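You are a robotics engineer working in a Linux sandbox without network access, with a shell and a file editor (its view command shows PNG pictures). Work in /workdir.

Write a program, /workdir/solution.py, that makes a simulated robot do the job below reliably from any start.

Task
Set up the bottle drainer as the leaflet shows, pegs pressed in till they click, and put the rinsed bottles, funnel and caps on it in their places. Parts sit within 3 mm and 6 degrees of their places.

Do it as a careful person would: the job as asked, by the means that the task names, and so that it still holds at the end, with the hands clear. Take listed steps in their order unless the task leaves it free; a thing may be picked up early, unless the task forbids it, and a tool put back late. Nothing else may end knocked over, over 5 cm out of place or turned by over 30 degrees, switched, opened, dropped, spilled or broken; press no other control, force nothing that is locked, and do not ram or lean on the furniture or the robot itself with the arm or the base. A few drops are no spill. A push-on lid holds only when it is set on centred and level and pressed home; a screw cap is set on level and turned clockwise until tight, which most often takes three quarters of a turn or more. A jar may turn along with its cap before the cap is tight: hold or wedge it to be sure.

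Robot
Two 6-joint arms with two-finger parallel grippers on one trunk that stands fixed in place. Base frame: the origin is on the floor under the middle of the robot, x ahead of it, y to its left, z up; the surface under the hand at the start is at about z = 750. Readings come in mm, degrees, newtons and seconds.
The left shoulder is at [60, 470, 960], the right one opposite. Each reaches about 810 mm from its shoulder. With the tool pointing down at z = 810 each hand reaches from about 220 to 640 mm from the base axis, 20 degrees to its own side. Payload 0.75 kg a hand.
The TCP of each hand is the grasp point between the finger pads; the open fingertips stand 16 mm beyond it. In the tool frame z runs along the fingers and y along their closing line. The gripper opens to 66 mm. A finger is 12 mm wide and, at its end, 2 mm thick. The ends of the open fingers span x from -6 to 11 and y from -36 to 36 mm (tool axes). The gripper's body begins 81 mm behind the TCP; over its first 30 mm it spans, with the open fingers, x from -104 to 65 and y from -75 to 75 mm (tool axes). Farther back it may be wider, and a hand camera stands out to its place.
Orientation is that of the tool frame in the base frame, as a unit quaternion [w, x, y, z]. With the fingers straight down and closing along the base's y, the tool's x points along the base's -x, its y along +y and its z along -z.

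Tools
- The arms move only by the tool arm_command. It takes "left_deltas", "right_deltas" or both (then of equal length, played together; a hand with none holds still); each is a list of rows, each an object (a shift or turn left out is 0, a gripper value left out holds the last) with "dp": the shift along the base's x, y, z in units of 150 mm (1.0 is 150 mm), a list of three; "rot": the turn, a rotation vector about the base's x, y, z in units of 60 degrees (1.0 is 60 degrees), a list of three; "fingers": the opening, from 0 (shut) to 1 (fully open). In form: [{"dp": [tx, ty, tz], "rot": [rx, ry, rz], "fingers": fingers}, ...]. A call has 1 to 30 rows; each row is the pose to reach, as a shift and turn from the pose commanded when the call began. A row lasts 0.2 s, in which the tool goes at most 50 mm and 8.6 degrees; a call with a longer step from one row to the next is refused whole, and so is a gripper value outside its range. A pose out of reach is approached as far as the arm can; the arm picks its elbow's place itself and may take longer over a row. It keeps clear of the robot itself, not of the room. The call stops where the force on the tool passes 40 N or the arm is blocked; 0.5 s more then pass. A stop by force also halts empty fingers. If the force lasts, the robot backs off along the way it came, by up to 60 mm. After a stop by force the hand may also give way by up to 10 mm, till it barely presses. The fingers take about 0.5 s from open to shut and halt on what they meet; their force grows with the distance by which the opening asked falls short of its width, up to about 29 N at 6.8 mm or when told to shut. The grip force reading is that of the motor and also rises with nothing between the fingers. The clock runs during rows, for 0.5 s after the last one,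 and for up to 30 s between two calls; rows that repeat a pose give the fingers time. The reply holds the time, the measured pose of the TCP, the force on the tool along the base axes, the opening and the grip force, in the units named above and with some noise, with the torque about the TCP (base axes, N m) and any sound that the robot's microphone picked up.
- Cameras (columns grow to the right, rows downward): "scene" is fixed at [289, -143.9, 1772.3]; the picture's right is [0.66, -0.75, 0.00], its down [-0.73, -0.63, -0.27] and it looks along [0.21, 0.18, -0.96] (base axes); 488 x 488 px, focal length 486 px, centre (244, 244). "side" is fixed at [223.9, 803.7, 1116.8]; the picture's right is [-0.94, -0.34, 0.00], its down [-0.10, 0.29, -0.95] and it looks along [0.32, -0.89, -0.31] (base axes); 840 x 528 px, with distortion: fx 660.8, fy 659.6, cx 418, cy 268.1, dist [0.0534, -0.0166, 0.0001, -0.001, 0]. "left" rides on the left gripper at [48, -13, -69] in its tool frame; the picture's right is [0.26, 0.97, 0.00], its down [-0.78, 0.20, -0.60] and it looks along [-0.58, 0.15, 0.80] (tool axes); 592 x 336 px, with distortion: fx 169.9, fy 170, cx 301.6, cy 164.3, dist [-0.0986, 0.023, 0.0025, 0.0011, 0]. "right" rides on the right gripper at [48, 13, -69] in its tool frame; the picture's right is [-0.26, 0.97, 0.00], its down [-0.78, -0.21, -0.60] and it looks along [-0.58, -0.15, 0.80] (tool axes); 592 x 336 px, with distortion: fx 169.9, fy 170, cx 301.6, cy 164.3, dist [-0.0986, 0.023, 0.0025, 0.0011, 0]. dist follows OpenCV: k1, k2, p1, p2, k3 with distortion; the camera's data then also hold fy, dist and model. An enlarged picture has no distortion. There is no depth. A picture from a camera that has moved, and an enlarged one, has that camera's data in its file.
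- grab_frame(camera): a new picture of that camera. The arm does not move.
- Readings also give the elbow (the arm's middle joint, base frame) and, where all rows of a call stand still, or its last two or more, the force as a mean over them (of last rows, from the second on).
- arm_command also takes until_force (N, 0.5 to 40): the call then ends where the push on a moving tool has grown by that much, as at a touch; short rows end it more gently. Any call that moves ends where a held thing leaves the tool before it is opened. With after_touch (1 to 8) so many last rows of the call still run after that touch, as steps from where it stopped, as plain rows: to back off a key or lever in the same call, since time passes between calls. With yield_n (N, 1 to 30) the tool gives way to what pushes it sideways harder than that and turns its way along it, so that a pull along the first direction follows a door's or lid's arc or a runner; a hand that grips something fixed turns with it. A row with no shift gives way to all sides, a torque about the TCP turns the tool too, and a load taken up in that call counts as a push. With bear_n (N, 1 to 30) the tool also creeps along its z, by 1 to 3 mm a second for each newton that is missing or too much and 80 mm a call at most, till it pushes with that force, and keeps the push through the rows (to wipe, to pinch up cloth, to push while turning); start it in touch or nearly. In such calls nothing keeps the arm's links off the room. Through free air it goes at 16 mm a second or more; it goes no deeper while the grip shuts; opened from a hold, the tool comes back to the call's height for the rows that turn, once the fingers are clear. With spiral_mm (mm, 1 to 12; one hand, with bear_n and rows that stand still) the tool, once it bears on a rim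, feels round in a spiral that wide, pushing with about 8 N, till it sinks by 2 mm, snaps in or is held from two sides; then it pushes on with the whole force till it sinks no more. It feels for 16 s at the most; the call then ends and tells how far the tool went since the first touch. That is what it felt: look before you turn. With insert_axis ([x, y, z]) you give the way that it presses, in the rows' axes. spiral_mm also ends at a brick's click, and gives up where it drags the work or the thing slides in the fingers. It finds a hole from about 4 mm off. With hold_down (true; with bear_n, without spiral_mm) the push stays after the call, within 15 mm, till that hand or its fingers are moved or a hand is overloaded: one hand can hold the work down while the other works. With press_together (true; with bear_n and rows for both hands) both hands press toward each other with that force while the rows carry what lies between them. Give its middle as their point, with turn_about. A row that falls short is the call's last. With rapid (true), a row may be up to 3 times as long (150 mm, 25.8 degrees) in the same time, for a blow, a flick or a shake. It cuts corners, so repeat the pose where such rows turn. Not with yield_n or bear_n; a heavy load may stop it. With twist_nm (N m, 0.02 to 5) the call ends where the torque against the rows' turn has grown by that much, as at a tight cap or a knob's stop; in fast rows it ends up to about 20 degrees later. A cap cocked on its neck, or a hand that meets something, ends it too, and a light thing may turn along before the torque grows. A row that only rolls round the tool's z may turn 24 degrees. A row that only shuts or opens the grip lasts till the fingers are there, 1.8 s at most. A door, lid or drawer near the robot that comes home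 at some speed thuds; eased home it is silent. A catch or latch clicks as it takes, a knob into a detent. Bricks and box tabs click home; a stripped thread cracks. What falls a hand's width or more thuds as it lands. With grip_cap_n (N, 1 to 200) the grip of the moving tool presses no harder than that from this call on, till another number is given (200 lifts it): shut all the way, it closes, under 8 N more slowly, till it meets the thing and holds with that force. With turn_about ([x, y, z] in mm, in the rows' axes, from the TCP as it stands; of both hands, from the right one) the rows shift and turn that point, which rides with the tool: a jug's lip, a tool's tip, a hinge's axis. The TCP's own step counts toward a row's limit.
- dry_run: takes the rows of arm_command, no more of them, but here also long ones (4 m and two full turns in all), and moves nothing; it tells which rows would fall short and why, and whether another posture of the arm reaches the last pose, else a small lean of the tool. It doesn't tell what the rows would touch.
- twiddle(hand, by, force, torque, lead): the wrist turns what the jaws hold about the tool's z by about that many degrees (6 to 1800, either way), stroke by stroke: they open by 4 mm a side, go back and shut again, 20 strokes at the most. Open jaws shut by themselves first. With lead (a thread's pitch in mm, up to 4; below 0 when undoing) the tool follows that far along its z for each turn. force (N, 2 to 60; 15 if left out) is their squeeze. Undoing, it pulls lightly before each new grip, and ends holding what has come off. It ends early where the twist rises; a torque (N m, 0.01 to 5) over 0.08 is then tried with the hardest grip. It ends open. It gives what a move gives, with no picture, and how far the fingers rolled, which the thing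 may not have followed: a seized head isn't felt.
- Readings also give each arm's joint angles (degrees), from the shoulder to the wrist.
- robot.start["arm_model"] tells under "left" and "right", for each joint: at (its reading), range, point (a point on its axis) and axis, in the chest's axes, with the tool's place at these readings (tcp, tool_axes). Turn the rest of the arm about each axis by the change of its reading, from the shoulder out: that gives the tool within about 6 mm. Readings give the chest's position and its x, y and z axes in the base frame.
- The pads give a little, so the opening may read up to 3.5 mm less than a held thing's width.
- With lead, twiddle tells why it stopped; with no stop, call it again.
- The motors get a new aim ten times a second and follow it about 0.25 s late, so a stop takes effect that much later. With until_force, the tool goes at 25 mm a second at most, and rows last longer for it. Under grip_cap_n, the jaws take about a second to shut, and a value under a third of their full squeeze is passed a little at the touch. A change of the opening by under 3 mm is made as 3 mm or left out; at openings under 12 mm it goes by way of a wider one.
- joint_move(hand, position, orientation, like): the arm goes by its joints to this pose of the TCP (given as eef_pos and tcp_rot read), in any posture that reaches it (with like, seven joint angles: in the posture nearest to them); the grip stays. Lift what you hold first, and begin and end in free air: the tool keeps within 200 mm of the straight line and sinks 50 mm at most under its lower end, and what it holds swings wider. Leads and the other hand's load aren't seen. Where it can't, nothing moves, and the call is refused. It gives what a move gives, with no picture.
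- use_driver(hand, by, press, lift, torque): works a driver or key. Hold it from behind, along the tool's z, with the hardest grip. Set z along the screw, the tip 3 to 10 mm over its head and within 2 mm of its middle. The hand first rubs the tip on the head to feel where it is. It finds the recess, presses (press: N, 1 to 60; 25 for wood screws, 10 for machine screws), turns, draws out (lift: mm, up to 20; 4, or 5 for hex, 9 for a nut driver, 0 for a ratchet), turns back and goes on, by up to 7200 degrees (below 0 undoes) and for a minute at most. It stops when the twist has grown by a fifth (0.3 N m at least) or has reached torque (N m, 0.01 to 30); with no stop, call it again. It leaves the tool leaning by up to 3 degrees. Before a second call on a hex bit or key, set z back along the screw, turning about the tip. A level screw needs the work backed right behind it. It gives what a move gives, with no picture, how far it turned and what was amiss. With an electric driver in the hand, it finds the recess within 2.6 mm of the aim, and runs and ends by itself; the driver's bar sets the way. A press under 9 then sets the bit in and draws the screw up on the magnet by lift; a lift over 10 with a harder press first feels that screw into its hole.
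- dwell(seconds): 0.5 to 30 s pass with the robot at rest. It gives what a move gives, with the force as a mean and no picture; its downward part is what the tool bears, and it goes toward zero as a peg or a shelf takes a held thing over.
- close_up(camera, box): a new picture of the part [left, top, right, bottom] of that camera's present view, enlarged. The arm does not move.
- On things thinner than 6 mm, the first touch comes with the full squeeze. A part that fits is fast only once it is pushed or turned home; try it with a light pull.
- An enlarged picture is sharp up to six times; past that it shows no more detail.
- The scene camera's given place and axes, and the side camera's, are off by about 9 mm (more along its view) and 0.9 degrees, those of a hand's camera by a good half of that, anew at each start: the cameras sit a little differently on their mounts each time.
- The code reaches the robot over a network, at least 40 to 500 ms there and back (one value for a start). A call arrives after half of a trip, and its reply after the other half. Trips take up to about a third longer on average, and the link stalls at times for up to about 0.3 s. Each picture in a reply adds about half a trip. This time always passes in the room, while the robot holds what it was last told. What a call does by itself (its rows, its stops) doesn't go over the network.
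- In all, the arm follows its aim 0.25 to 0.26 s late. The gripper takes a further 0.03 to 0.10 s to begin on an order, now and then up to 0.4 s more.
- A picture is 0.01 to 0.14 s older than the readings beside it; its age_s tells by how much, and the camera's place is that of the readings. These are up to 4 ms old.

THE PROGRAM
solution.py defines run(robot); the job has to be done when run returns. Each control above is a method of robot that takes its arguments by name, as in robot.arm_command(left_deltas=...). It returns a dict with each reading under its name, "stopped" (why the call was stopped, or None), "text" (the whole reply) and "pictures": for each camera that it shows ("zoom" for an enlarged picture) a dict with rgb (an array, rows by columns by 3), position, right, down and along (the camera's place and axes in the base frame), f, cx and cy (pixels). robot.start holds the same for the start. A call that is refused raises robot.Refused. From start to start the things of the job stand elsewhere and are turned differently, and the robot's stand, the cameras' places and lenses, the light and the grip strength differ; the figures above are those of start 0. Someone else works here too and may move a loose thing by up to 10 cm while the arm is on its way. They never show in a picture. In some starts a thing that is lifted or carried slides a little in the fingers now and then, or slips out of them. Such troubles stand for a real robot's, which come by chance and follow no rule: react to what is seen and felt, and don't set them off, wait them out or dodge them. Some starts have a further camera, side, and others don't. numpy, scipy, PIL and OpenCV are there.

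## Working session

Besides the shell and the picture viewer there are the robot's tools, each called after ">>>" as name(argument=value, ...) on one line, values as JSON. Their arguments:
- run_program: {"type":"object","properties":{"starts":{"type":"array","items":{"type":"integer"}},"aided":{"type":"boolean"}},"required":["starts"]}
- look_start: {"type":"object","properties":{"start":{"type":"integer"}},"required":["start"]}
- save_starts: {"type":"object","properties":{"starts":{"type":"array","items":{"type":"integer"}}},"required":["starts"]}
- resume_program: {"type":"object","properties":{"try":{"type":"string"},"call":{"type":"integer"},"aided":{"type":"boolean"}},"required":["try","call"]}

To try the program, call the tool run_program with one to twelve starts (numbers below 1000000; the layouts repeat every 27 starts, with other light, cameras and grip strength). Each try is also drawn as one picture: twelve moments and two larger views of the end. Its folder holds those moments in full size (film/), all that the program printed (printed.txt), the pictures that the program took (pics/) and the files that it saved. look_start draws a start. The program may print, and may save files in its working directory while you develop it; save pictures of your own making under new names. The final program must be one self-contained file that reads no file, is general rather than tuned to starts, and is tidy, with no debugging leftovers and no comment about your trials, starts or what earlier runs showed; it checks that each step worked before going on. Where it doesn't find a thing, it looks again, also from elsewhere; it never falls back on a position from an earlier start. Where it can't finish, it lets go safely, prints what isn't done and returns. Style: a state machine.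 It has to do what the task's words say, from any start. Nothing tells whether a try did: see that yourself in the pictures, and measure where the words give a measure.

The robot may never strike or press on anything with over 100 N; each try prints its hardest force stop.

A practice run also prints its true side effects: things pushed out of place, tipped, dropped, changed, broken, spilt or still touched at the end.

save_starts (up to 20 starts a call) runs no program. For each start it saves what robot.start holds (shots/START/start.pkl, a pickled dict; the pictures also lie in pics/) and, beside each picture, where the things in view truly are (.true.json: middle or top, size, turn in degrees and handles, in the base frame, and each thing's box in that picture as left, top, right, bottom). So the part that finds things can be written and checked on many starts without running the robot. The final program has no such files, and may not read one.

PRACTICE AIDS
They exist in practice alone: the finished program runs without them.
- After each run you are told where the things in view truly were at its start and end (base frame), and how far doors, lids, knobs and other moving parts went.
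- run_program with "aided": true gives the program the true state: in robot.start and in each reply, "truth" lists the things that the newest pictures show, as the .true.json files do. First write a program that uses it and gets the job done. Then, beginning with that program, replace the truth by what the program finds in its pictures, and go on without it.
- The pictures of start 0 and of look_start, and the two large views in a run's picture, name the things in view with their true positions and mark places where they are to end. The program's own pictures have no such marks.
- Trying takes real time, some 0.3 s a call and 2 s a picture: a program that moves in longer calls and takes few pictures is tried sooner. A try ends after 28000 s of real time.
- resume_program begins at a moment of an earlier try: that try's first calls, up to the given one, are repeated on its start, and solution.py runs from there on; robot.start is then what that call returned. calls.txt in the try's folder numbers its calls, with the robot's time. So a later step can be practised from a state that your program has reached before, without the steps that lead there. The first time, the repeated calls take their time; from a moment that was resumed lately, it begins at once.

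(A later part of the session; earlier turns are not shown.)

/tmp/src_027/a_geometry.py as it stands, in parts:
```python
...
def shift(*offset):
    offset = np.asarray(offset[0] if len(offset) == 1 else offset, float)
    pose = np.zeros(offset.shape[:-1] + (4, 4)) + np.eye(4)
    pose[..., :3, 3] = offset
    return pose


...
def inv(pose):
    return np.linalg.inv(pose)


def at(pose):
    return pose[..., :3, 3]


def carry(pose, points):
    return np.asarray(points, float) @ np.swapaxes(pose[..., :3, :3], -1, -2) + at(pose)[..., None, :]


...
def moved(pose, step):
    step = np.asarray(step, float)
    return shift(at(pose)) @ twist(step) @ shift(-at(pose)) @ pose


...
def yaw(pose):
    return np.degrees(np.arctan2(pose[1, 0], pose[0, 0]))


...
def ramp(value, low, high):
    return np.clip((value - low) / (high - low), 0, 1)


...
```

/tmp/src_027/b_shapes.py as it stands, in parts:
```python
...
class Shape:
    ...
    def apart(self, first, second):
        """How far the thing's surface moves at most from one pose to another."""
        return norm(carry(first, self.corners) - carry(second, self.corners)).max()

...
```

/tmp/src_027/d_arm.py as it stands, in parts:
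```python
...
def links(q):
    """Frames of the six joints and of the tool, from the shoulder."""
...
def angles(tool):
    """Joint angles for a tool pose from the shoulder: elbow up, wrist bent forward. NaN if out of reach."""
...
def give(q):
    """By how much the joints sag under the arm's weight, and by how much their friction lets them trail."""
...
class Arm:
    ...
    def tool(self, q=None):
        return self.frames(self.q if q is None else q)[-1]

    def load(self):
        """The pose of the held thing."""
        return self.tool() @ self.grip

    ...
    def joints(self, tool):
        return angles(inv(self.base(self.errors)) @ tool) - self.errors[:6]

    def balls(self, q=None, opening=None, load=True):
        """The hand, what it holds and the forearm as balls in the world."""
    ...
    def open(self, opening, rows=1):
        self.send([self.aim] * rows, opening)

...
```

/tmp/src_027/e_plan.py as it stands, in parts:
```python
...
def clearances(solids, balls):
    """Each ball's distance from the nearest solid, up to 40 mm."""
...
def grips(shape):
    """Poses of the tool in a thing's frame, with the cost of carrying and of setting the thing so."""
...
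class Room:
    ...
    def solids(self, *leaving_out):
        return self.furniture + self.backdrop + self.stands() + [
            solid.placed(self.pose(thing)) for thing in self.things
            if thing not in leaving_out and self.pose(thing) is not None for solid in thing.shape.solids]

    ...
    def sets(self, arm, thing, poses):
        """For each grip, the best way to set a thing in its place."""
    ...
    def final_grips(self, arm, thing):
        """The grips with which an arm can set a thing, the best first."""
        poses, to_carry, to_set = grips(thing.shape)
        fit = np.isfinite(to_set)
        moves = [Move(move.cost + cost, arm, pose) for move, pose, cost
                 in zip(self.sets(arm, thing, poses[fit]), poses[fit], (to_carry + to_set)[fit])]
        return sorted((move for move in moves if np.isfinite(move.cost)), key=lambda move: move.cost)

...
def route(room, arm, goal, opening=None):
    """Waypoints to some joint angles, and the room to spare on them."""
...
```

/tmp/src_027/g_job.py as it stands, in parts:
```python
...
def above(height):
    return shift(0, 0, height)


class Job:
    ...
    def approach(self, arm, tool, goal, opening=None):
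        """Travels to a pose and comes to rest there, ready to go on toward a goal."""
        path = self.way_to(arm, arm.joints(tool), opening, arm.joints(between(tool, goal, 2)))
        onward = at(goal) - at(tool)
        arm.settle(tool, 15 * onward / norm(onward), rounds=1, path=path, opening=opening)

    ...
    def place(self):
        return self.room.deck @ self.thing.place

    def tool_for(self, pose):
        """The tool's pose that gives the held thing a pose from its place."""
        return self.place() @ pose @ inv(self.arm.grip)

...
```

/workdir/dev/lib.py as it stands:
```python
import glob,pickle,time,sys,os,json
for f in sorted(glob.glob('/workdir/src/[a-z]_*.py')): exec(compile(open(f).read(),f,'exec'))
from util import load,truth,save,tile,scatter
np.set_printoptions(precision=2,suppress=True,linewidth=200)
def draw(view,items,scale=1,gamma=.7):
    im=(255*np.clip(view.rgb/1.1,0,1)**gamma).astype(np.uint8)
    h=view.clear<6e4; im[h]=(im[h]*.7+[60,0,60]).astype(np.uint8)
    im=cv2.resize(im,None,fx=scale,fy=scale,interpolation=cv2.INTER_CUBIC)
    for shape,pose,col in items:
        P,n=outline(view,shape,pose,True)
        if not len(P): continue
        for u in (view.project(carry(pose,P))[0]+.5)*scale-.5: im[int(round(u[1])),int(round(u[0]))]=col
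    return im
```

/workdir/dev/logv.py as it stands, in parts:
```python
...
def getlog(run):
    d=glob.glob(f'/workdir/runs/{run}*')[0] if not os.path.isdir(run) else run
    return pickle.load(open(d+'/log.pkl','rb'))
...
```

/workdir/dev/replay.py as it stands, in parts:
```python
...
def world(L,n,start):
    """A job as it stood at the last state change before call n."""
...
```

```bash
cd /workdir/runs; awk '/^\[59[0-9] |^\[6[0-1][0-9] /' 028_start126/trace.txt | cut -c1-230 | head -70
```

```text
[591 1094]     fit#532 DRAINER white ['scene'] sup 1.00/192 [-0.   0.  -0.1 -0.   0.   0. ]
[591 1094]     fit#533 DRAINER white ['left'] sup 1.00/137 [ 0.3  0.5 -0.1 -0.  -0.1  0.1]
[591 1094]     fit#534 DRAINER white ['right'] sup 0.91/103 [ 0.4 -0.2  0.1  0.   0.1  0. ]
[591 1094]     fit#535 CAP pale ['scene', 'left', 'right'] sup 0.93/110 [-0.7 -0.4 -1.1  0.1 -0.3 -0. ]
[591 1094]   measure slide 1.4 offset [-1.3 -0.5  0.6] top [-1.3 -0.6] turn [ 0.3 -0.1 -0.2]
[597 1104]     creep 6 [-1.3 -0.6 -2.4] -> [-0.2  0.9 -1.4  0.2 -0.3  0.1]
[600 1104]     fit#536 DRAINER white ['scene'] sup 1.00/191 [ 0.  -0.  -0.1 -0.   0.  -0. ]
[600 1104]     fit#537 DRAINER white ['left'] sup 1.00/138 [ 0.3  0.8 -0.1 -0.  -0.1  0.1]
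[600 1104]     fit#538 DRAINER white ['right'] sup 0.88/102 [0.1 0.1 0.3 0.  0.1 0. ]
[600 1104]     fit#539 CAP pale ['scene', 'left', 'right'] sup 0.96/110 [ 0.2 -0.3 -0.4 -0.1  0.  -0. ]
[600 1104]   measure slide 0.5 offset [0.2 0.7 1.3] top [0.1 0.7] turn [ 0.1 -0.3  0.1]
[600 1104] == let_go cap 2 right h14 tilt25 head15 roll0 cpu 57
[602 1110] == check cap 2  cpu 57
[605 1110]     fit#540 DRAINER white ['scene'] sup 1.00/197 [-0.   0.  -0.2 -0.   0.   0. ]
[605 1110]     fit#541 DRAINER white ['left'] sup 1.00/154 [ 0.   0.6 -0.2 -0.  -0.1  0.1]
[605 1110]     fit#542 DRAINER white ['right'] sup 0.98/149 [ 0.5  0.1 -0.5  0.1 -0.   0. ]
[605 1110]     fit#543 CAP pale ['scene', 'left', 'right'] sup 0.96/208 [-0.3 -0.3  0.4 -0.1 -0.2 -0. ]
[605 1110]     seated cap 2 sup 0.96/208 [-0.1  0.4  0.4 -0.2 -0.2  0.1]
[605 1110]   seat [-0.07  0.42  0.41 -0.15 -0.21  0.14] miss [0.64 0.26]
[605 1110] == fetch cap 3  cpu 57
[605 1110]     plan cost 0.8 right h14 tilt15 head-120 roll0 
[606 1120]     settle right 1 err [ 1.2   1.41  1.03  0.01 -0.23  0.13] q [ 28.   5. 139. -11.  51. 155.]
[607 1120]     fit#544 CAP pale ['right'] sup 0.89/105 [-1.9 -0.6  0.5 -0.   0.  -0. ]
[608 1122]     steer right err [ 0.54  0.01  0.42  0.08 -0.28  0.1 ]
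[609 1125]     steer right err [ 1.2   0.26  0.22 -0.02  0.31 -0.17]
[610 1127]     gripped right 28.0 N 11.6
[611 1128] == align cap 3 right h13 tilt15 head-120 roll0 cpu 58
[612 1133]   reply: stops so far: 1 | stopped in row 16 (right hand): the arm was blocked (hand on something outside); the commanded pose is now the measured one
[612 1133] TROUBLE align cap 3 the right arm did not get there: stopped in row 16 (right hand): the arm was blocked (hand on something outside); the commanded pose is now the measured one
[612 1133] == recover cap 3 right h13 tilt15 head15 roll0 cpu 59
[613 1134]   reply: stops so far: 1
[614 1135]   reply: stops so far: 1
[614 1135]     gripped right 28.5 N 13.8
[615 1136]   reply: stops so far: 1
[616 1136]     fit#545 DRAINER white ['scene'] sup 0.05/167 [10.4 -4.   0.  -0.  -0.   2.7]
[616 1136]     fit#546 DRAINER white ['scene'] sup 0.83/208 [-1.7  7.1  0.   0.  -0.   1. ]
[616 1136]     fit#547 DRAINER white ['scene'] sup 0.85/210 [-1.6  7.1  0.   0.  -0.  -3. ]
[616 1136]     fit#548 DRAINER white ['scene'] sup 0.82/198 [ 1.2  7.1  0.   0.  -0.   5. ]
[616 1136]     fit#549 DRAINER white ['scene'] sup 0.83/210 [-2.3  7.4  0.   0.  -0.   0.1]
[616 1136]     fit#550 DRAINER white ['scene'] sup 0.83/217 [-2.3  7.4  0.   0.   0.  -3.9]
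[616 1136]     fit#551 DRAINER white ['scene'] sup 0.82/202 [ 0.6  7.5  0.  -0.  -0.   4.1]
[616 1136]     fit#552 DRAINER white ['scene'] sup 0.84/220 [-5.7  2.5  0.  -0.   0.   0.9]
[616 1136]     fit#553 DRAINER white ['scene'] sup 0.76/226 [-5.4  2.2  0.   0.  -0.  -3.1]
[616 1136]     fit#554 DRAINER white ['scene'] sup 0.80/230 [-3.2  2.7  0.  -0.   0.   4.9]
[616 1136]     fit#555 DRAINER white ['scene'] sup 0.79/179 [ 7.1  9.9  0.  -0.   0.   1.8]
[616 1136]     fit#556 DRAINER white ['scene'] sup 0.81/179 [ 6.9 10.5  0.   0.  -0.  -2.2]
[616 1136]     fit#557 DRAINER white ['scene'] sup 0.77/184 [10.1  9.3  0.  -0.   0.   5.8]
[616 1136]     fit#558 DRAINER white ['scene'] sup 0.86/203 [-2.3  2.8  0.   0.  -0.   0.1]
[616 1136]     fit#559 DRAINER white ['scene'] sup 0.81/216 [-2.   2.7  0.   0.   0.  -3.9]
[616 1136]     fit#560 DRAINER white ['scene'] sup 0.85/200 [ 0.2  2.8  0.  -0.  -0.   4.1]
[616 1136]     fit#561 DRAINER white ['scene'] sup 0.82/209 [-5.   6.   0.   0.  -0.   0.5]
[616 1136]     fit#562 DRAINER white ['scene'] sup 0.75/229 [-4.9  5.8  0.   0.  -0.  -3.5]
[616 1136]     fit#563 DRAINER white ['scene'] sup 0.80/219 [-2.2  6.2  0.  -0.   0.   4.4]
[616 1136]     fit#564 DRAINER white ['scene'] sup 0.83/207 [ 2.   8.7  0.   0.  -0.   0.1]
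[616 1136]     fit#565 DRAINER white ['scene'] sup 0.85/192 [ 1.9  9.   0.  -0.   0.  -3.9]
[616 1136]     fit#566 DRAINER white ['scene'] sup 0.80/189 [ 5.   8.4  0.   0.  -0.   4.1]
[616 1136]     fit#567 DRAINER white ['scene'] sup 0.85/202 [ 0.7  8.   0.   0.   0.  -2.7]
[616 1136]     fit#568 DRAINER white ['scene'] sup 0.80/205 [ 0.6  8.2  0.   0.   0.  -6.7]
[616 1136]     fit#569 DRAINER white ['scene'] sup 0.83/194 [ 3.6  7.9  0.  -0.  -0.   1.3]
[616 1136]     fit#570 DRAINER white ['scene'] sup 0.72/237 [-6.1  3.   0.  -0.  -0.  -3.8]
[616 1136]     fit#571 DRAINER white ['scene'] sup 0.66/256 [-5.8  2.7  0.  -0.  -0.  -7.8]
[616 1136]     fit#572 DRAINER white ['scene'] sup 0.85/204 [-3.5  3.3  0.   0.  -0.   0.2]
[616 1136]     fit#573 DRAINER white ['scene'] sup 0.78/232 [-7.4  0.6  0.   0.  -0.  -0.6]
[616 1136]     fit#574 DRAINER white ['scene'] sup 0.69/252 [-6.9  0.2  0.   0.  -0.  -4.6]
[616 1136]     fit#575 DRAINER white ['scene'] sup 0.81/227 [-4.9  1.   0.  -0.   0.   3.4]
[616 1136]     fit#576 DRAINER white ['scene'] sup 0.83/192 [ 3.5  6.6  0.  -0.  -0.   2.6]
[616 1136]     fit#577 DRAINER white ['scene'] sup 0.85/188 [ 3.6  7.   0.   0.   0.  -1.4]
[616 1136]     fit#578 DRAINER white ['scene'] sup 0.79/190 [ 6.4  6.3  0.  -0.  -0.   6.7]
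[616 1136]     fit#579 DRAINER white ['scene'] sup 0.80/203 [-1.  11.7  0.   0.   0.   1.6]
[616 1136]     fit#580 DRAINER white ['scene'] sup 0.81/203 [-1.4 11.8  0.  -0.  -0.  -2.4]
```

```bash
cd /workdir/dev; export OMP_NUM_THREADS=1 OPENBLAS_NUM_THREADS=1; cat logv.py; grep -n "gripped\|SHORT_PEG grey \['right'\]" ../runs/028_start120/trace.txt | sed -n '1,5p;28,50p' | cut -c1-140; python logv.py 028_start120 f170 f171 F188
```

```text
"""python logv.py RUN f82 f85 v30 ... : draws fits (f) or plain views (v) of a run's log into v/log.png"""
from lib import *
def getlog(run):
    d=glob.glob(f'/workdir/runs/{run}*')[0] if not os.path.isdir(run) else run
    return pickle.load(open(d+'/log.pkl','rb'))
def mkview(L,i,pose=None,hidden=None,white=(212,212,192)):
    d=L['views'][i]; v=View.__new__(View); v.raw=cv2.imdecode(d['jpg'],1); v.lens=d['lens']; v.pose=d['pose'] if pose is None else pose
    v.rgb=(v.raw/np.asarray(white)).astype(np.float32); v.size=np.array(v.raw.shape[1::-1]); v.camera=d['camera']
    v.clear=np.full(v.raw.shape[:2],np.inf,np.float32)
    if hidden is not None:
        h=cv2.imdecode(hidden,-1); v.clear=np.where(h>0,0,v.clear) if h.dtype==np.uint8 else np.where(h<6e4,h,v.clear).astype(np.float32)
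    return v
def fitviews(L,k): return [mkview(L,*x) for x in L['fits'][k]['views']]
def crop(im,v,shape,pose,scale,m=25):
    u,d=v.project(carry(pose,shape.corners)); u=u[d>12]*scale
    if not len(u): return im
    lo=np.clip(u.min(0)-m*scale,0,np.array(im.shape[1::-1])-20).astype(int); hi=np.maximum(np.clip(u.max(0)+m*scale,0,im.shape[1::-1]).astype(int),lo+20); return im[lo[1]:hi[1],lo[0]:hi[0]]
def fitsize(im,W=640,H=480):
    s=min(W/im.shape[1],H/im.shape[0]); return cv2.resize(im,None,fx=s,fy=s,interpolation=cv2.INTER_AREA if s<1 else cv2.INTER_CUBIC)
def dots(im,v,shape,pose,scale,col):
    P,n=outline(v,shape,pose,True)
    if len(P):
        for u in (v.project(carry(pose,P))[0]+.5)*scale-.5: cv2.circle(im,(int(round(u[0])),int(round(u[1]))),0 if scale<2 else 1,col,-1)
def show(v,shape,poses,label='',whole=False,W=640,H=480):
    u,d=v.project(carry(poses[0][0],shape.corners)); u=np.clip(u[d>12],0,v.size)
    ext=v.size if whole or not len(u) else np.minimum(np.ptp(u,axis=0)+50,v.size); s=min(W/ext[0],H/ext[1],4)
    im=draw(v,[],s)
    for p,c in poses: dots(im,v,shape,p,s,c)
    if not whole: im=crop(im,v,shape,poses[0][0],s)
    im=np.ascontiguousarray(im[:H,:W]); cv2.putText(im,label,(3,14),0,.5,(255,255,0),1); return im
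if __name__=='__main__':
    L=getlog(sys.argv[1]); ims=[]; args=[a for a in sys.argv[2:] if a[0]!='-']; n=2 if len(args)<=3 else 3; W,H=(640,440) if n==2 else (500,380)
    for a in args:
        k=int(a[1:])
        if a[0] in 'fF':
            f=L['fits'][k]; sh=globals()[f['shape']]
            for v in fitviews(L,k): ims.append(show(v,sh,[(f['pose'],(255,0,0))]+([(f['guess'],(0,0,255))] if '-g' in sys.argv else []),f'{a} {v.camera} {f["support"]:.2f}',a[0]=='F',W,H))
        else:
            v=mkview(L,k); im=fitsize(draw(v,[]),W,H); cv2.putText(im,f'{a} n{L["views"][k]["n"]} {v.camera}',(3,14),0,.5,(255,255,0),1); ims.append(im)
    save('/workdir/v/log.png',tile(ims,min(n,len(ims)))); print(len(L['views']),'views',len(L['fits']),'fits')
87:[39 86]     gripped right 8.2 N 33.1
117:[61 117]     gripped right 7.4 N 33.3
136:[79 136]     gripped right 7.2 N 33.0
157:[95 157]     gripped right 8.2 N 32.7
203:[137 213]     gripped right 8.4 N 33.0
458:[280 394]     gripped right 5.0 N 33.0
468:[291 428]     fit#294 SHORT_PEG grey ['right'] sup 0.89/151 [-0.2 -2.2  0.2 -0.1 -0.   0.1]
471:[294 433]     gripped right 8.2 N 33.1
501:[320 470]     fit#307 SHORT_PEG grey ['right'] sup 0.19/76 [ 1.3  0.1  0.1  0.  -0.1  0. ]
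502:[320 470]     fit#308 SHORT_PEG grey ['right'] sup 0.75/78 [-5.2 -3.2  0.5 -0.   0.1  0. ]
503:[320 470]     fit#309 SHORT_PEG grey ['right'] sup 0.15/77 [ 1.5 -2.6  0.1 -0.  -0.  -0. ]
504:[320 470]     fit#310 SHORT_PEG grey ['right'] sup 0.14/70 [ 1.3 -8.3  0.2 -0.  -0.  -0. ]
505:[320 470]     fit#311 SHORT_PEG grey ['right'] sup 0.24/77 [ 1.4 -5.1 -0.1  0.  -0.1  0. ]
506:[320 470]     fit#312 SHORT_PEG grey ['right'] sup 0.75/78 [ 0.8 -3.2  0.5 -0.   0.1  0. ]
507:[320 470]     fit#313 SHORT_PEG grey ['right'] sup 0.75/77 [ 0.8  2.6  0.5 -0.   0.2  0. ]
508:[320 470]     fit#314 SHORT_PEG grey ['right'] sup 0.66/80 [ 0.3  1.1 -0.  -0.   0.2 -0. ]
509:[320 470]     fit#315 SHORT_PEG grey ['right'] sup 0.25/77 [-4.5  0.9 -0.1  0.  -0.   0. ]
510:[320 470]     fit#316 SHORT_PEG grey ['right'] sup 0.30/74 [-4.4  6.8 -0.3  0.  -0.   0. ]
511:[320 470]     fit#317 SHORT_PEG grey ['right'] sup 0.42/68 [-4.3  7.   0.2 -0.   0.1  0. ]
512:[320 470]     fit#318 SHORT_PEG grey ['right'] sup 0.36/75 [-3.3 -0.   0.6 -0.5 -6.  -0. ]
515:[323 475]     gripped right 8.2 N 32.9
548:[349 518]     gripped left 16.6 N 32.8
570:[364 568]     gripped right 16.3 N 32.8
692:[406 637]     gripped left 45.4 N 12.7
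699:[416 661]     gripped right 44.2 N 12.9
748:[448 704]     gripped left 45.4 N 11.9
795:[481 753]     gripped left 38.0 N 12.3
841:[517 805]     gripped left 38.0 N 12.5
297 views 659 fits
```

View /workdir/v/log.png

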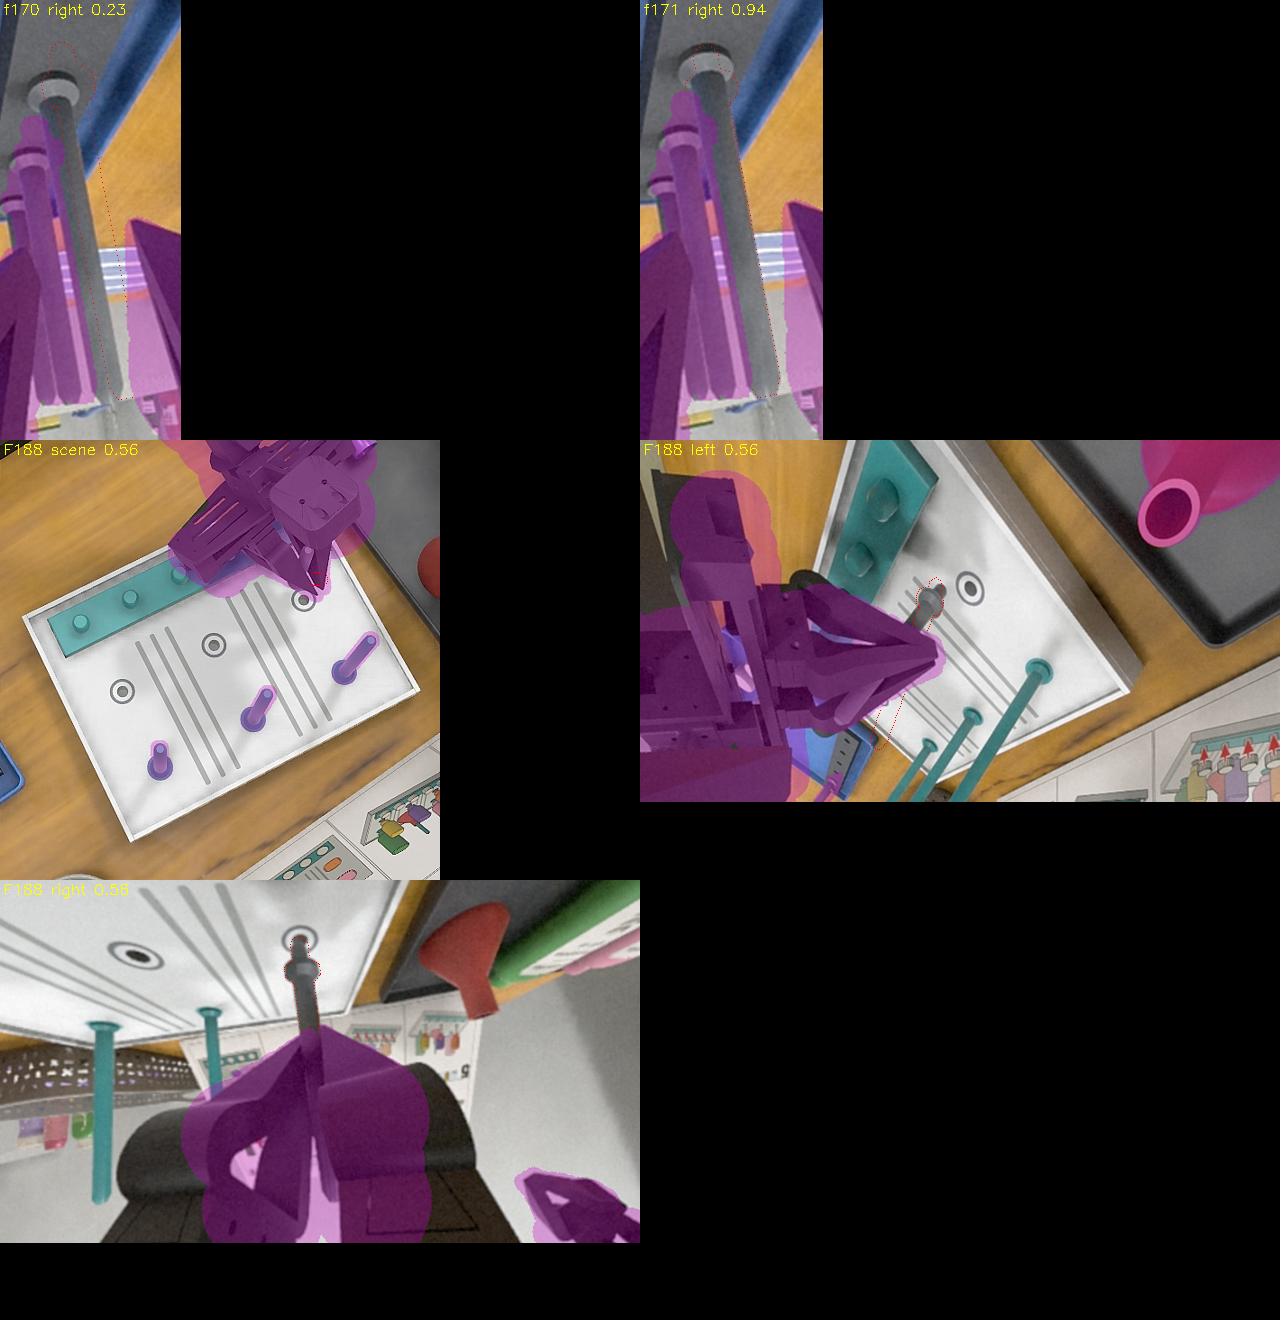

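```bash
cd /workdir/dev; export OMP_NUM_THREADS=1 OPENBLAS_NUM_THREADS=1
cat > e2.py <<'E'
from replay import *
import multiprocessing as mp
def one(d):
    L=pickle.load(open(d+'/log.pkl','rb')); by={}
    for k,f in enumerate(L['fits']):
        if f['shape'].endswith('PEG') and len(f['views'])==1 and L['views'][f['views'][0][0]]['camera']!='scene':
            st=L['states'][max(m for m in L['states'] if m<f['n'])]
            if st['state']=='fetch' and st['things'][st['thing']][2] is not None: by.setdefault(f['views'][0][0],[]).append(f)
    out=d[14:]+' '
    for i,fs in by.items():
        sh=globals()[fs[0]['shape']]; g=fs[0]['guess']
        b=max(fs,key=lambda f:f['support']*ramp(f['seen'],0,40)-.15*ramp(sh.apart(f['pose'],g),1,6))
        o=[c['opening'] for c in L['calls'] if c['n']>b['n'] and c['who']=='close'][0]
        out+='| %5.1f %5.1f %.2f/%-2d %.1f '%(*(at(b['pose'])-at(g))[:2],b['support'],len(fs),o)
    return out
if __name__=='__main__':
    with mp.Pool(2) as p: print('\n'.join(p.map(one,sorted(glob.glob('/workdir/runs/024*')+glob.glob('/workdir/runs/028*')))))
E
python e2.py; python logv.py 028_start120 f171 f175 f294 f308 f307 f312
```

```text
024_start101 |   0.7  -0.8 0.95/1  8.2 |   0.8  -1.1 1.00/1  8.2 |   1.0  -1.1 0.94/1  8.4 |  -1.0  -1.8 0.83/12 8.5 |  -0.5  -1.6 0.91/1  8.3 |   0.1  -3.4 0.93/1  8.4 
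024_start103 |   1.1   0.7 0.96/1  8.2 |   1.3   0.2 0.92/1  8.2 |   1.4   0.1 0.97/1  8.2 |   1.4  -0.7 0.89/2  8.3 |  -0.7  -0.8 0.78/12 8.3 |   0.0  -0.9 0.90/1  8.3 
024_start104 |   2.7   0.4 0.99/1  8.2 |   1.1  -0.7 0.89/1  8.2 |   1.0  -1.7 0.94/1  8.4 |   0.5   0.1 0.84/12 8.4 |  -0.1  -1.1 0.83/12 8.4 |  -0.2  -0.9 0.87/2  8.4 
024_start63 |  -0.6   0.1 0.97/1  8.3 |  -0.3   0.2 0.97/1  8.3 |  -0.8  -0.0 0.95/1  8.6 |  -0.8   0.0 0.80/12 8.5 |  -0.9  -0.6 0.91/1  8.5 |  -2.3  -0.6 0.93/1  8.5 
024_start71 |   0.1  -0.8 1.00/1  8.5 |   0.4  -1.1 0.97/1  8.2 |   0.2  -2.5 0.96/1  8.2 |   0.4  -2.2 0.91/1  8.0 |  -0.0  -1.6 0.93/1  8.5 |   1.3  -2.4 0.98/1  8.5 
024_start81 |   0.2   0.9 0.99/1  7.8 |   0.8   1.4 0.95/1  8.2 |   0.9   1.1 0.97/1  8.2 |   1.1   1.3 0.91/1  8.3 |   1.5   1.1 0.88/1  8.3 |   1.3   1.5 0.93/1  8.3 
024_start82 |   0.5   0.9 0.94/1  8.1 |   0.8   0.5 0.95/1  8.4 |   0.9   0.4 0.95/1  8.2 |   0.4  -0.4 0.88/1  7.9 |   0.3  -0.1 0.83/12 8.4 |   0.7  -0.6 0.95/1  8.1 
024_start83 |   0.1   0.0 0.95/1  8.2 |   0.2   1.1 1.00/1  8.4 |  -0.2   0.5 0.97/1  8.4 |   0.6   0.5 0.90/1  7.9 |   1.2   0.8 0.98/1  8.0 |   1.4   1.0 0.92/1  8.4 
024_start84 |   1.1  -0.6 0.95/1  8.1 |   1.0  -0.5 0.97/1  8.1 |   1.2  -0.4 0.97/1  8.6 |  -0.1  -0.7 0.86/1  8.6 |  -0.4  -0.9 0.85/12 8.4 |  -1.1  -1.1 0.91/1  8.4 
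024_start86 |   0.9  -0.9 0.92/1  8.1 |  -0.3   0.4 0.88/1  8.4 |  -0.2   0.3 0.94/1  8.4 |   0.3  -0.6 0.81/12 8.1 |  -0.7  -0.0 0.86/1  8.1 |  -1.6  -0.0 0.92/5  8.4 
024_start88 |   1.3   0.3 0.94/1  8.5 |   1.0   0.2 0.87/1  8.5 |   0.6   0.6 0.92/1  8.5 |   1.1   0.1 0.89/1  8.1 |   1.3  -0.2 0.85/12 8.3 |   0.4   0.6 0.85/1  8.3 
024_start92 |   0.7   0.9 0.98/1  8.2 |   1.8   1.0 0.98/1  8.1 |   1.5   0.4 0.99/1  8.1 |   1.4   0.5 0.88/3  8.2 |   1.8   0.5 0.89/1  8.4 |   2.3   0.9 0.90/1  8.2 
028_start120 |  -1.0   0.2 1.00/1  8.2 |  -2.7  -2.4 0.98/1  8.2 |  -3.1  -2.7 0.95/1  8.4 |   1.2 -12.6 0.94/12 5.0 |  -5.3  -3.3 0.75/12 8.2 
028_start121 |   1.1   0.3 0.96/1  8.4 |   1.9   1.0 0.95/1  8.5 |   2.3   0.8 0.94/1  8.4 |   0.8   1.9 0.86/12 7.9 |   0.5  -1.3 0.79/12 8.5 |  -0.4  -0.6 0.91/1  8.5 
028_start122 |  -0.3   0.1 0.98/1  8.4 |  -0.3  -0.8 0.95/1  8.4 |  -0.6  -1.3 0.95/1  8.4 |  -0.2  -0.4 0.84/12 8.4 |  -0.7  -0.8 0.86/12 8.4 |  -1.0  -0.8 0.92/1  8.4 
028_start123 |  -0.4   0.6 0.98/1  8.1 |   0.1   0.5 0.95/1  8.4 |   0.2   0.2 1.00/1  8.1 |   0.9   0.7 0.86/5  8.4 |   2.8   1.9 0.93/5  8.4 |   3.6  -0.5 0.93/2  8.4 
028_start124 |   0.1   1.3 0.99/1  7.9 |   0.8   0.5 0.92/1  8.5 |   1.1   0.6 0.94/1  8.5 |   0.9   1.0 0.81/12 8.1 |   1.1   0.5 0.80/12 8.1 |   0.7  -0.3 0.93/1  8.1 
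028_start125 |   0.5   0.8 0.99/1  8.4 |   1.0   0.2 0.94/1  8.0 |   0.7  -0.1 0.98/1  8.4 |   0.9  -0.2 0.86/1  8.4 |  -0.0  -0.8 0.85/12 8.4 |  -0.1  -0.1 0.91/1  8.4 
028_start126 |   1.3  -0.8 0.96/1  8.5 |   1.2  -1.9 0.92/1  8.5 |   1.0  -2.0 0.88/12 8.5 |   0.4  -1.8 0.81/12 8.5 |   0.4  -0.7 0.75/12 8.2 |   0.2  -1.0 0.85/1  8.2 
028_start127 |   0.8   0.3 0.99/1  7.3 |   1.0   0.4 0.95/1  8.1 |   0.8   0.4 0.95/1  8.1 |   0.9   0.7 0.95/1  8.1 |   1.4   0.6 0.87/1  8.1 |   1.0   0.6 0.94/1  8.4 
028_start128 |   0.9  -1.0 1.00/1  8.2 |   0.6  -1.1 0.95/1  8.2 |   1.7  -1.0 0.95/1  8.4 |   0.0  -1.2 0.89/1  8.5 |  -0.2  -2.1 0.87/12 8.3 |  -0.0  -2.2 0.92/1  8.3 
028_start129 |  -1.0   0.0 1.00/1  7.8 |  -0.8  -0.1 0.95/1  8.1 |  -0.6  -0.6 0.99/1  8.1 |  -0.9  -0.1 0.87/1  8.4 |  -1.1   0.0 0.89/1  8.4 |  -2.0  -0.4 0.91/1  8.1 
028_start130 |   1.1   0.6 0.99/1  8.1 |   1.0   0.4 0.98/1  8.1 |   0.8  -0.8 0.95/1  8.1 |   0.6  -0.5 0.84/12 8.2 |   0.3  -0.9 0.86/1  8.4 |   0.9  -0.7 0.90/1  8.2 
028_start131 |   2.7   0.5 0.98/1  8.4 |   2.6   0.4 0.95/1  8.4 |   2.5  -0.1 0.97/1  8.4 |   1.3  -0.2 0.89/1  8.4 |   0.9  -0.6 0.89/1  8.4 |   0.6  -1.1 0.92/1  8.4 
297 views 659 fits
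```

View /workdir/v/log.png

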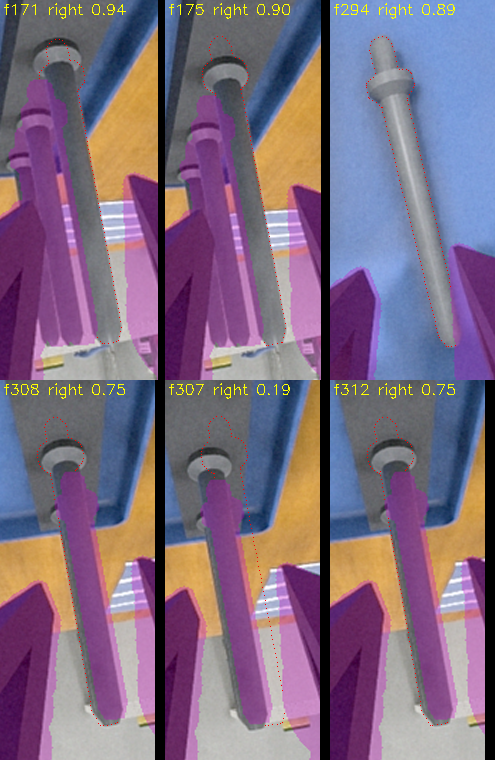

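```bash
cd /workdir/dev; export OMP_NUM_THREADS=1 OPENBLAS_NUM_THREADS=1
cat > e3.py <<'E'
from replay import *
L=getlog('028_start126'); j=world(L,612,126); a=j.right; R=j.room; t=j.thing
c=[c for c in L['calls'] if c['n']<=611][-1]; a.q=c['q']; a.opening=c['opening']; j.left.q=[c for c in L['calls'] if c['n']<=611 and c['h']=='left'][-1]['q']; j.arm=a
print(j.state,t.name,a.q,a.aim,j.left.q,at(a.tool()),at(R.deck))
cost,_,grip,drop=R.sets(a,t,inv(a.grip)[None])[0]; a.grip=inv(grip); goal=a.joints(j.tool_for(above(32))); print(goal,at(a.tool(goal)))
path,spare=route(R,a,goal); print(np.array(path),spare)
rows=[]
class Rob:
    def arm_command(s,right_deltas,**k): rows.append(right_deltas); raise Trouble
a.robot=Rob(); a0=a.aim.copy()
try: j.approach(a,j.tool_for(above(32)),j.tool_for(above(0)))
except Trouble: pass
P0=a.shoulder@links(a0)[-1]; S=R.solids(t); 
for k,r in enumerate(rows[0]):
    P=moved(P0,np.r_[np.array(r['dp'])*150,np.array(r['rot'])*60]); q=angles(inv(a.shoulder)@P); q=q+give(q)[0]; b=a.balls(q); g=clearances(S,b); print(k+1,q.round(0),at(a.tool(q)).round(),'gap %.0f'%g.min(),carry(inv(a.tool(q)),b[g.argmin(),:3][None]).round(),b[g.argmin()].round())
for c in L['calls']:
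    if 609<c['n']<620: print(c['n'],c['who'],c['h'],c['q'].round(1),c['F'])
print([ (i,v['n'],v['camera']) for i,v in enumerate(L['views']) if 600<v['n']<625])
E
python e3.py; sed -n 608,620p ../runs/028_start126/calls.txt
```

```text
align cap 3 [ 26.59   6.69 142.57 -11.77  46.04 154.72] [ 26.5    4.84 141.84 -11.84  46.7  155.09] [-24.02  18.49 106.62 -76.31  61.36 -91.55] [ 253.25 -401.71  801.33] [ 397.85 -145.82  770.5 ]
[ 54.43  19.35 112.98 -16.25  38.87  50.63] [ 326.59 -146.75  830.03]
[[ 55.75  12.12 112.68 -14.29  46.41  49.12]
 [ 55.75  12.12 112.68 -14.29  46.41  49.12]] 2.091879514138128
1 [ 28.   6. 140. -12.  47. 149.] [ 267. -388.  809.] gap 23 [[-7. -3. 18.]] [ 260. -398.  793.    4.]
2 [ 30.   6. 139. -12.  47. 143.] [ 275. -376.  812.] gap 27 [[-4. -8. 17.]] [ 265. -382.  796.    4.]
3 [ 32.   7. 137. -12.  47. 136.] [ 283. -364.  815.] gap 32 [[  1. -11.  16.]] [ 272. -365.  799.    4.]
4 [ 33.   7. 135. -12.  47. 130.] [ 290. -350.  818.] gap 36 [[13. -0. 13.]] [ 289. -340.  803.    4.]
5 [ 35.   7. 133. -13.  47. 124.] [ 296. -337.  821.] gap 36 [[12.  6. 13.]] [ 300. -327.  806.    4.]
6 [ 37.   8. 132. -13.  47. 118.] [ 302. -323.  825.] gap 38 [[-4.  8. 17.]] [ 312. -326.  808.    4.]
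7 [ 39.   8. 130. -13.  47. 111.] [ 307. -308.  828.] gap 33 [[ 12.  63. -81.]] [ 353. -258.  906.   14.]
8 [ 40.   9. 128. -13.  47. 105.] [ 311. -293.  832.] gap 34 [[ 12.  63. -81.]] [ 350. -238.  911.   14.]
9 [ 42.   9. 127. -13.  46.  99.] [ 315. -278.  837.] gap 34 [[-12.  28. -45.]] [ 339. -264.  883.   14.]
10 [ 44.   9. 125. -13.  46.  93.] [ 318. -263.  841.] gap 28 [[-12.  28. -45.]] [ 339. -245.  888.   14.]
11 [ 45.  10. 123. -13.  46.  87.] [ 320. -247.  846.] gap 30 [[-10.  25. -33.]] [ 337. -228.  880.   11.]
12 [ 47.  10. 121. -14.  46.  80.] [ 321. -231.  851.] gap 34 [[-10.  25. -33.]] [ 335. -210.  886.   11.]
13 [ 49.  11. 120. -14.  46.  74.] [ 321. -215.  856.] gap 39 [[-9.  3. 10.]] [ 333. -215.  847.    4.]
14 [ 51.  11. 118. -14.  46.  68.] [ 321. -199.  861.] gap 40 [[-3. 16. 14.]] [ 329. -184.  848.    1.]
15 [ 52.  11. 116. -14.  46.  62.] [ 319. -183.  867.] gap 40 [[-3. 16. 14.]] [ 326. -167.  853.    1.]
16 [ 54.  12. 114. -14.  46.  55.] [ 317. -166.  872.] gap 40 [[-3. 16. 14.]] [ 321. -150.  859.    1.]
17 [ 56.  12. 113. -14.  46.  49.] [ 314. -150.  878.] gap 40 [[-3. 16. 14.]] [ 316. -133.  865.    1.]
18 [ 56.  12. 113. -14.  46.  49.] [ 314. -150.  878.] gap 40 [[-3. 16. 14.]] [ 316. -133.  865.    1.]
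19 [ 53.  17. 112. -15.  40.  50.] [ 337. -143.  853.] gap 21 [[-7. -3. 18.]] [ 349. -143.  838.    4.]
20 [ 53.  17. 112. -15.  40.  50.] [ 337. -143.  853.] gap 21 [[-7. -3. 18.]] [ 349. -143.  838.    4.]
21 [ 54.  17. 112. -15.  40.  50.] [ 335. -144.  848.] gap 23 [[-7. -3. 18.]] [ 347. -143.  832.    4.]
22 [ 54.  18. 112. -16.  39.  50.] [ 333. -145.  842.] gap 26 [[-7. -3. 18.]] [ 345. -144.  827.    4.]
23 [ 54.  19. 113. -16.  39.  50.] [ 330. -146.  837.] gap 27 [[11. -6. 13.]] [ 325. -154.  821.    4.]
24 [ 54.  19. 113. -16.  39.  50.] [ 328. -147.  832.] gap 22 [[ 7. 10. 14.]] [ 322. -139.  816.    4.]
25 [ 54.  20. 113. -16.  39.  51.] [ 326. -148.  827.] gap 16 [[-7.  3. 18.]] [ 336. -142.  811.    4.]
26 [ 55.  20. 113. -16.  39.  51.] [ 324. -149.  822.] gap 11 [[-7.  3. 18.]] [ 334. -143.  806.    4.]
27 [ 55.  20. 113. -16.  39.  51.] [ 324. -149.  822.] gap 11 [[-7.  3. 18.]] [ 334. -143.  806.    4.]
610 close right [ 26.6  13.  142.6 -13.6  39.7 157.5] [1.5, -0.1, 5.1]
611 follow right [ 26.6   6.7 142.6 -11.8  46.  154.7] [0.5, 0.1, -12.4]
614 close right [ 48.2  10.9 118.5 -13.5  47.8  75.6] [-1.5, -2.9, -1.5]
[(251, 603, 'scene'), (252, 604, 'left'), (253, 605, 'right'), (254, 607, 'right'), (255, 616, 'scene'), (256, 617, 'scene'), (257, 624, 'scene')]
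608 1122.5 s arm_command
609 1124.9 s arm_command
610 1126.7 s arm_command
611 1128.5 s arm_command
612 1133.0 s arm_command
613 1134.1 s joint_move
614 1135.3 s arm_command
615 1136.5 s joint_move
616 1137.0 s close_up
617 1139.0 s close_up
618 1142.1 s arm_command
619 1143.2 s joint_move
620 1144.4 s arm_command
```

```bash
cd /workdir/dev; export OMP_NUM_THREADS=1 OPENBLAS_NUM_THREADS=1; python logv.py 028_start126 v251 v252 v254 v255 v256 v257
```

```text
626 views 4949 fits
```

View /workdir/v/log.png

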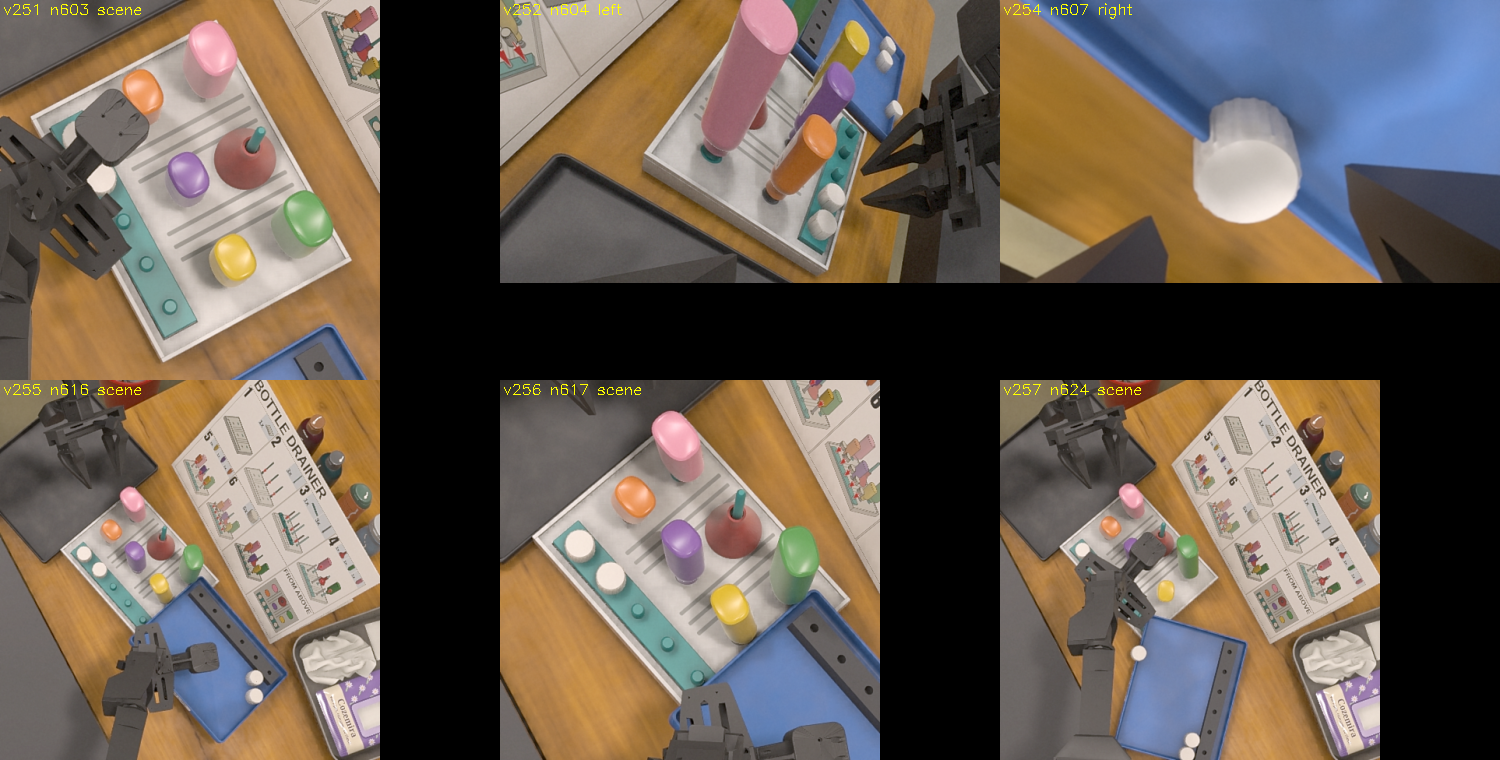

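>>> save_starts(starts=[1000,1001,1002,1003,1004,1005,1006,1007,1008,1009,1010,1011,1012,1013,1014,1015,1016,1017,1018,1019])

```text
shots/1000: start.pkl, pics/000_scene.true.json, pics/000_right.true.json, pics/000_left.true.json, pics/000_side.true.json
shots/1001: start.pkl, pics/000_scene.true.json, pics/000_right.true.json, pics/000_left.true.json, pics/000_side.true.json
shots/1002: start.pkl, pics/000_scene.true.json, pics/000_right.true.json, pics/000_left.true.json, pics/000_side.true.json
shots/1003: start.pkl, pics/000_scene.true.json, pics/000_right.true.json, pics/000_left.true.json, pics/000_side.true.json
shots/1004: start.pkl, pics/000_scene.true.json, pics/000_right.true.json, pics/000_left.true.json, pics/000_side.true.json
shots/1005: start.pkl, pics/000_scene.true.json, pics/000_right.true.json, pics/000_left.true.json, pics/000_side.true.json
shots/1006: start.pkl, pics/000_scene.true.json, pics/000_right.true.json, pics/000_left.true.json, pics/000_side.true.json
shots/1007: start.pkl, pics/000_scene.true.json, pics/000_right.true.json, pics/000_left.true.json, pics/000_side.true.json
shots/1008: start.pkl, pics/000_scene.true.json, pics/000_right.true.json, pics/000_left.true.json, pics/000_side.true.json
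shots/1009: start.pkl, pics/000_scene.true.json, pics/000_right.true.json, pics/000_left.true.json, pics/000_side.true.json
shots/1010: start.pkl, pics/000_scene.true.json, pics/000_right.true.json, pics/000_left.true.json, pics/000_side.true.json
shots/1011: start.pkl, pics/000_scene.true.json, pics/000_right.true.json, pics/000_left.true.json, pics/000_side.true.json
shots/1012: start.pkl, pics/000_scene.true.json, pics/000_right.true.json, pics/000_left.true.json, pics/000_side.true.json
shots/1013: start.pkl, pics/000_scene.true.json, pics/000_right.true.json, pics/000_left.true.json, pics/000_side.true.json
shots/1014: start.pkl, pics/000_scene.true.json, pics/000_right.true.json, pics/000_left.true.json, pics/000_side.true.json
shots/1015: start.pkl, pics/000_scene.true.json, pics/000_right.true.json, pics/000_left.true.json, pics/000_side.true.json
shots/1016: start.pkl, pics/000_scene.true.json, pics/000_right.true.json, pics/000_left.true.json, pics/000_side.true.json
shots/1017: start.pkl, pics/000_scene.true.json, pics/000_right.true.json, pics/000_left.true.json, pics/000_side.true.json
shots/1018: start.pkl, pics/000_scene.true.json, pics/000_right.true.json, pics/000_left.true.json, pics/000_side.true.json
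shots/1019: start.pkl, pics/000_scene.true.json, pics/000_right.true.json, pics/000_left.true.json, pics/000_side.true.json
```

```bash
cd /workdir/dev; export OMP_NUM_THREADS=1 OPENBLAS_NUM_THREADS=1
cat > e4.py <<'E'
from replay import *
def d(g):
    z=g[:3,Z]; p=at(g@shift(1.5,0,7)); return 'h%.0f tilt%.0f roll%d'%(p[Z],np.degrees(np.arccos(-z[Z])),0 if g[Z,X]<=0 else 180)
L=getlog('028_start127'); j=world(L,320,127); a=j.left; R=j.room; t=j.thing
for x in j.arms: x.q=[c for c in L['calls'] if c['n']<=319 and c['h']==x.name][-1]['q']
print(j.state,at(R.deck),yaw(R.deck),j.right.errors.round(1))
for x in j.arms: print(x.name,[('%.1f'%m.cost,d(m.grip)) for m in R.final_grips(x,t)])
for k in L['states']:
    s=L['states'][k]
    if s['state'] in('fetch',) and s['thing']=='funnel': print(k,at(s['things']['funnel'][0]).round())
poses,_,ts=grips(t.shape); poses=poses[np.isfinite(ts)]
for x in j.arms:
  for p,m in zip(poses,R.sets(x,t,poses)):
    q=x.joints(shift(0,0,np.array([m.drop,142]).reshape(2,1)[0,0])@R.deck@t.place@m.grip); q2=x.joints(shift(0,0,142)@R.deck@t.place@m.grip); print(x.name,d(p),'%.1f'%m.cost,m.drop,q.round(),q2.round()) if m.cost<60 else 0
E
python e4.py
```

```text
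relay [561.91 -37.73 770.5 ] 1.2166602488295801 [ 1.   0.  -0.1 -1.8 -0.8 -0.6  0.1 -2.   3.5  0.1 -0.1 -0.1 -0.3 -0.5  0.3  0.   0.1]
right [('4.3', 'h59 tilt50 roll0'), ('4.9', 'h59 tilt60 roll0'), ('5.2', 'h48 tilt50 roll0'), ('5.3', 'h59 tilt60 roll180'), ('5.5', 'h59 tilt50 roll180'), ('5.6', 'h48 tilt60 roll0'), ('5.8', 'h59 tilt75 roll0'), ('6.1', 'h48 tilt60 roll180'), ('6.3', 'h48 tilt50 roll180'), ('6.7', 'h48 tilt75 roll0')]
left [('16.5', 'h59 tilt75 roll0'), ('27.1', 'h48 tilt60 roll180')]
313 [626. 178. 754.]
326 [575. 187. 754.]
338 [575. 187. 754.]
356 [574. 187. 754.]
372 [574. 187. 754.]
387 [574. 187. 754.]
402 [552. 186. 754.]
420 [556. 187. 754.]
right h48 tilt50 roll0 4.9 48.0 [ 39.  51.  59. -16.  22.  23.] [ 39.  45.  52. -10.  35.  16.]
right h48 tilt50 roll180 5.5 48.0 [  43.   54.   54.  -39.   34. -125.] [  43.   49.   46.  -29.   44. -137.]
right h48 tilt60 roll0 5.0 36.0 [ 47.  61.  48. -64.  45.  87.] [ 47.  53.  42. -53.  52.  71.]
right h48 tilt60 roll180 5.0 36.0 [ 47.  61.  48. -65.  45. -92.] [  48.   53.   43.  -54.   51. -108.]
right h48 tilt75 roll0 5.4 48.0 [ 49.  61.  55. -92.  48. 112.] [ 49.  52.  54. -83.  48.  99.]
right h59 tilt50 roll0 4.1 36.0 [ 39.  51.  59. -16.  22.  23.] [39. 45. 50. -9. 37. 15.]
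right h59 tilt50 roll180 4.7 36.0 [  43.   54.   54.  -39.   33. -125.] [  43.   48.   44.  -28.   46. -139.]
right h59 tilt60 roll0 4.3 24.0 [ 47.  61.  48. -64.  45.  87.] [ 47.  53.  40. -52.  53.  69.]
right h59 tilt60 roll180 4.3 24.0 [ 47.  61.  48. -65.  45. -92.] [  48.   53.   41.  -52.   53. -110.]
right h59 tilt75 roll0 4.6 36.0 [ 49.  61.  55. -92.  48. 112.] [ 49.  51.  54. -81.  48.  97.]
left h48 tilt60 roll180 26.0 48.0 [-48.  62.  44.  48.  20. 127.] [-48.  56.  37.  33.  30. 144.]
left h59 tilt75 roll0 15.3 48.0 [ -49.   60.   55.  119.   18. -123.] [-49.  52.  53.  88.  16. -90.]
```

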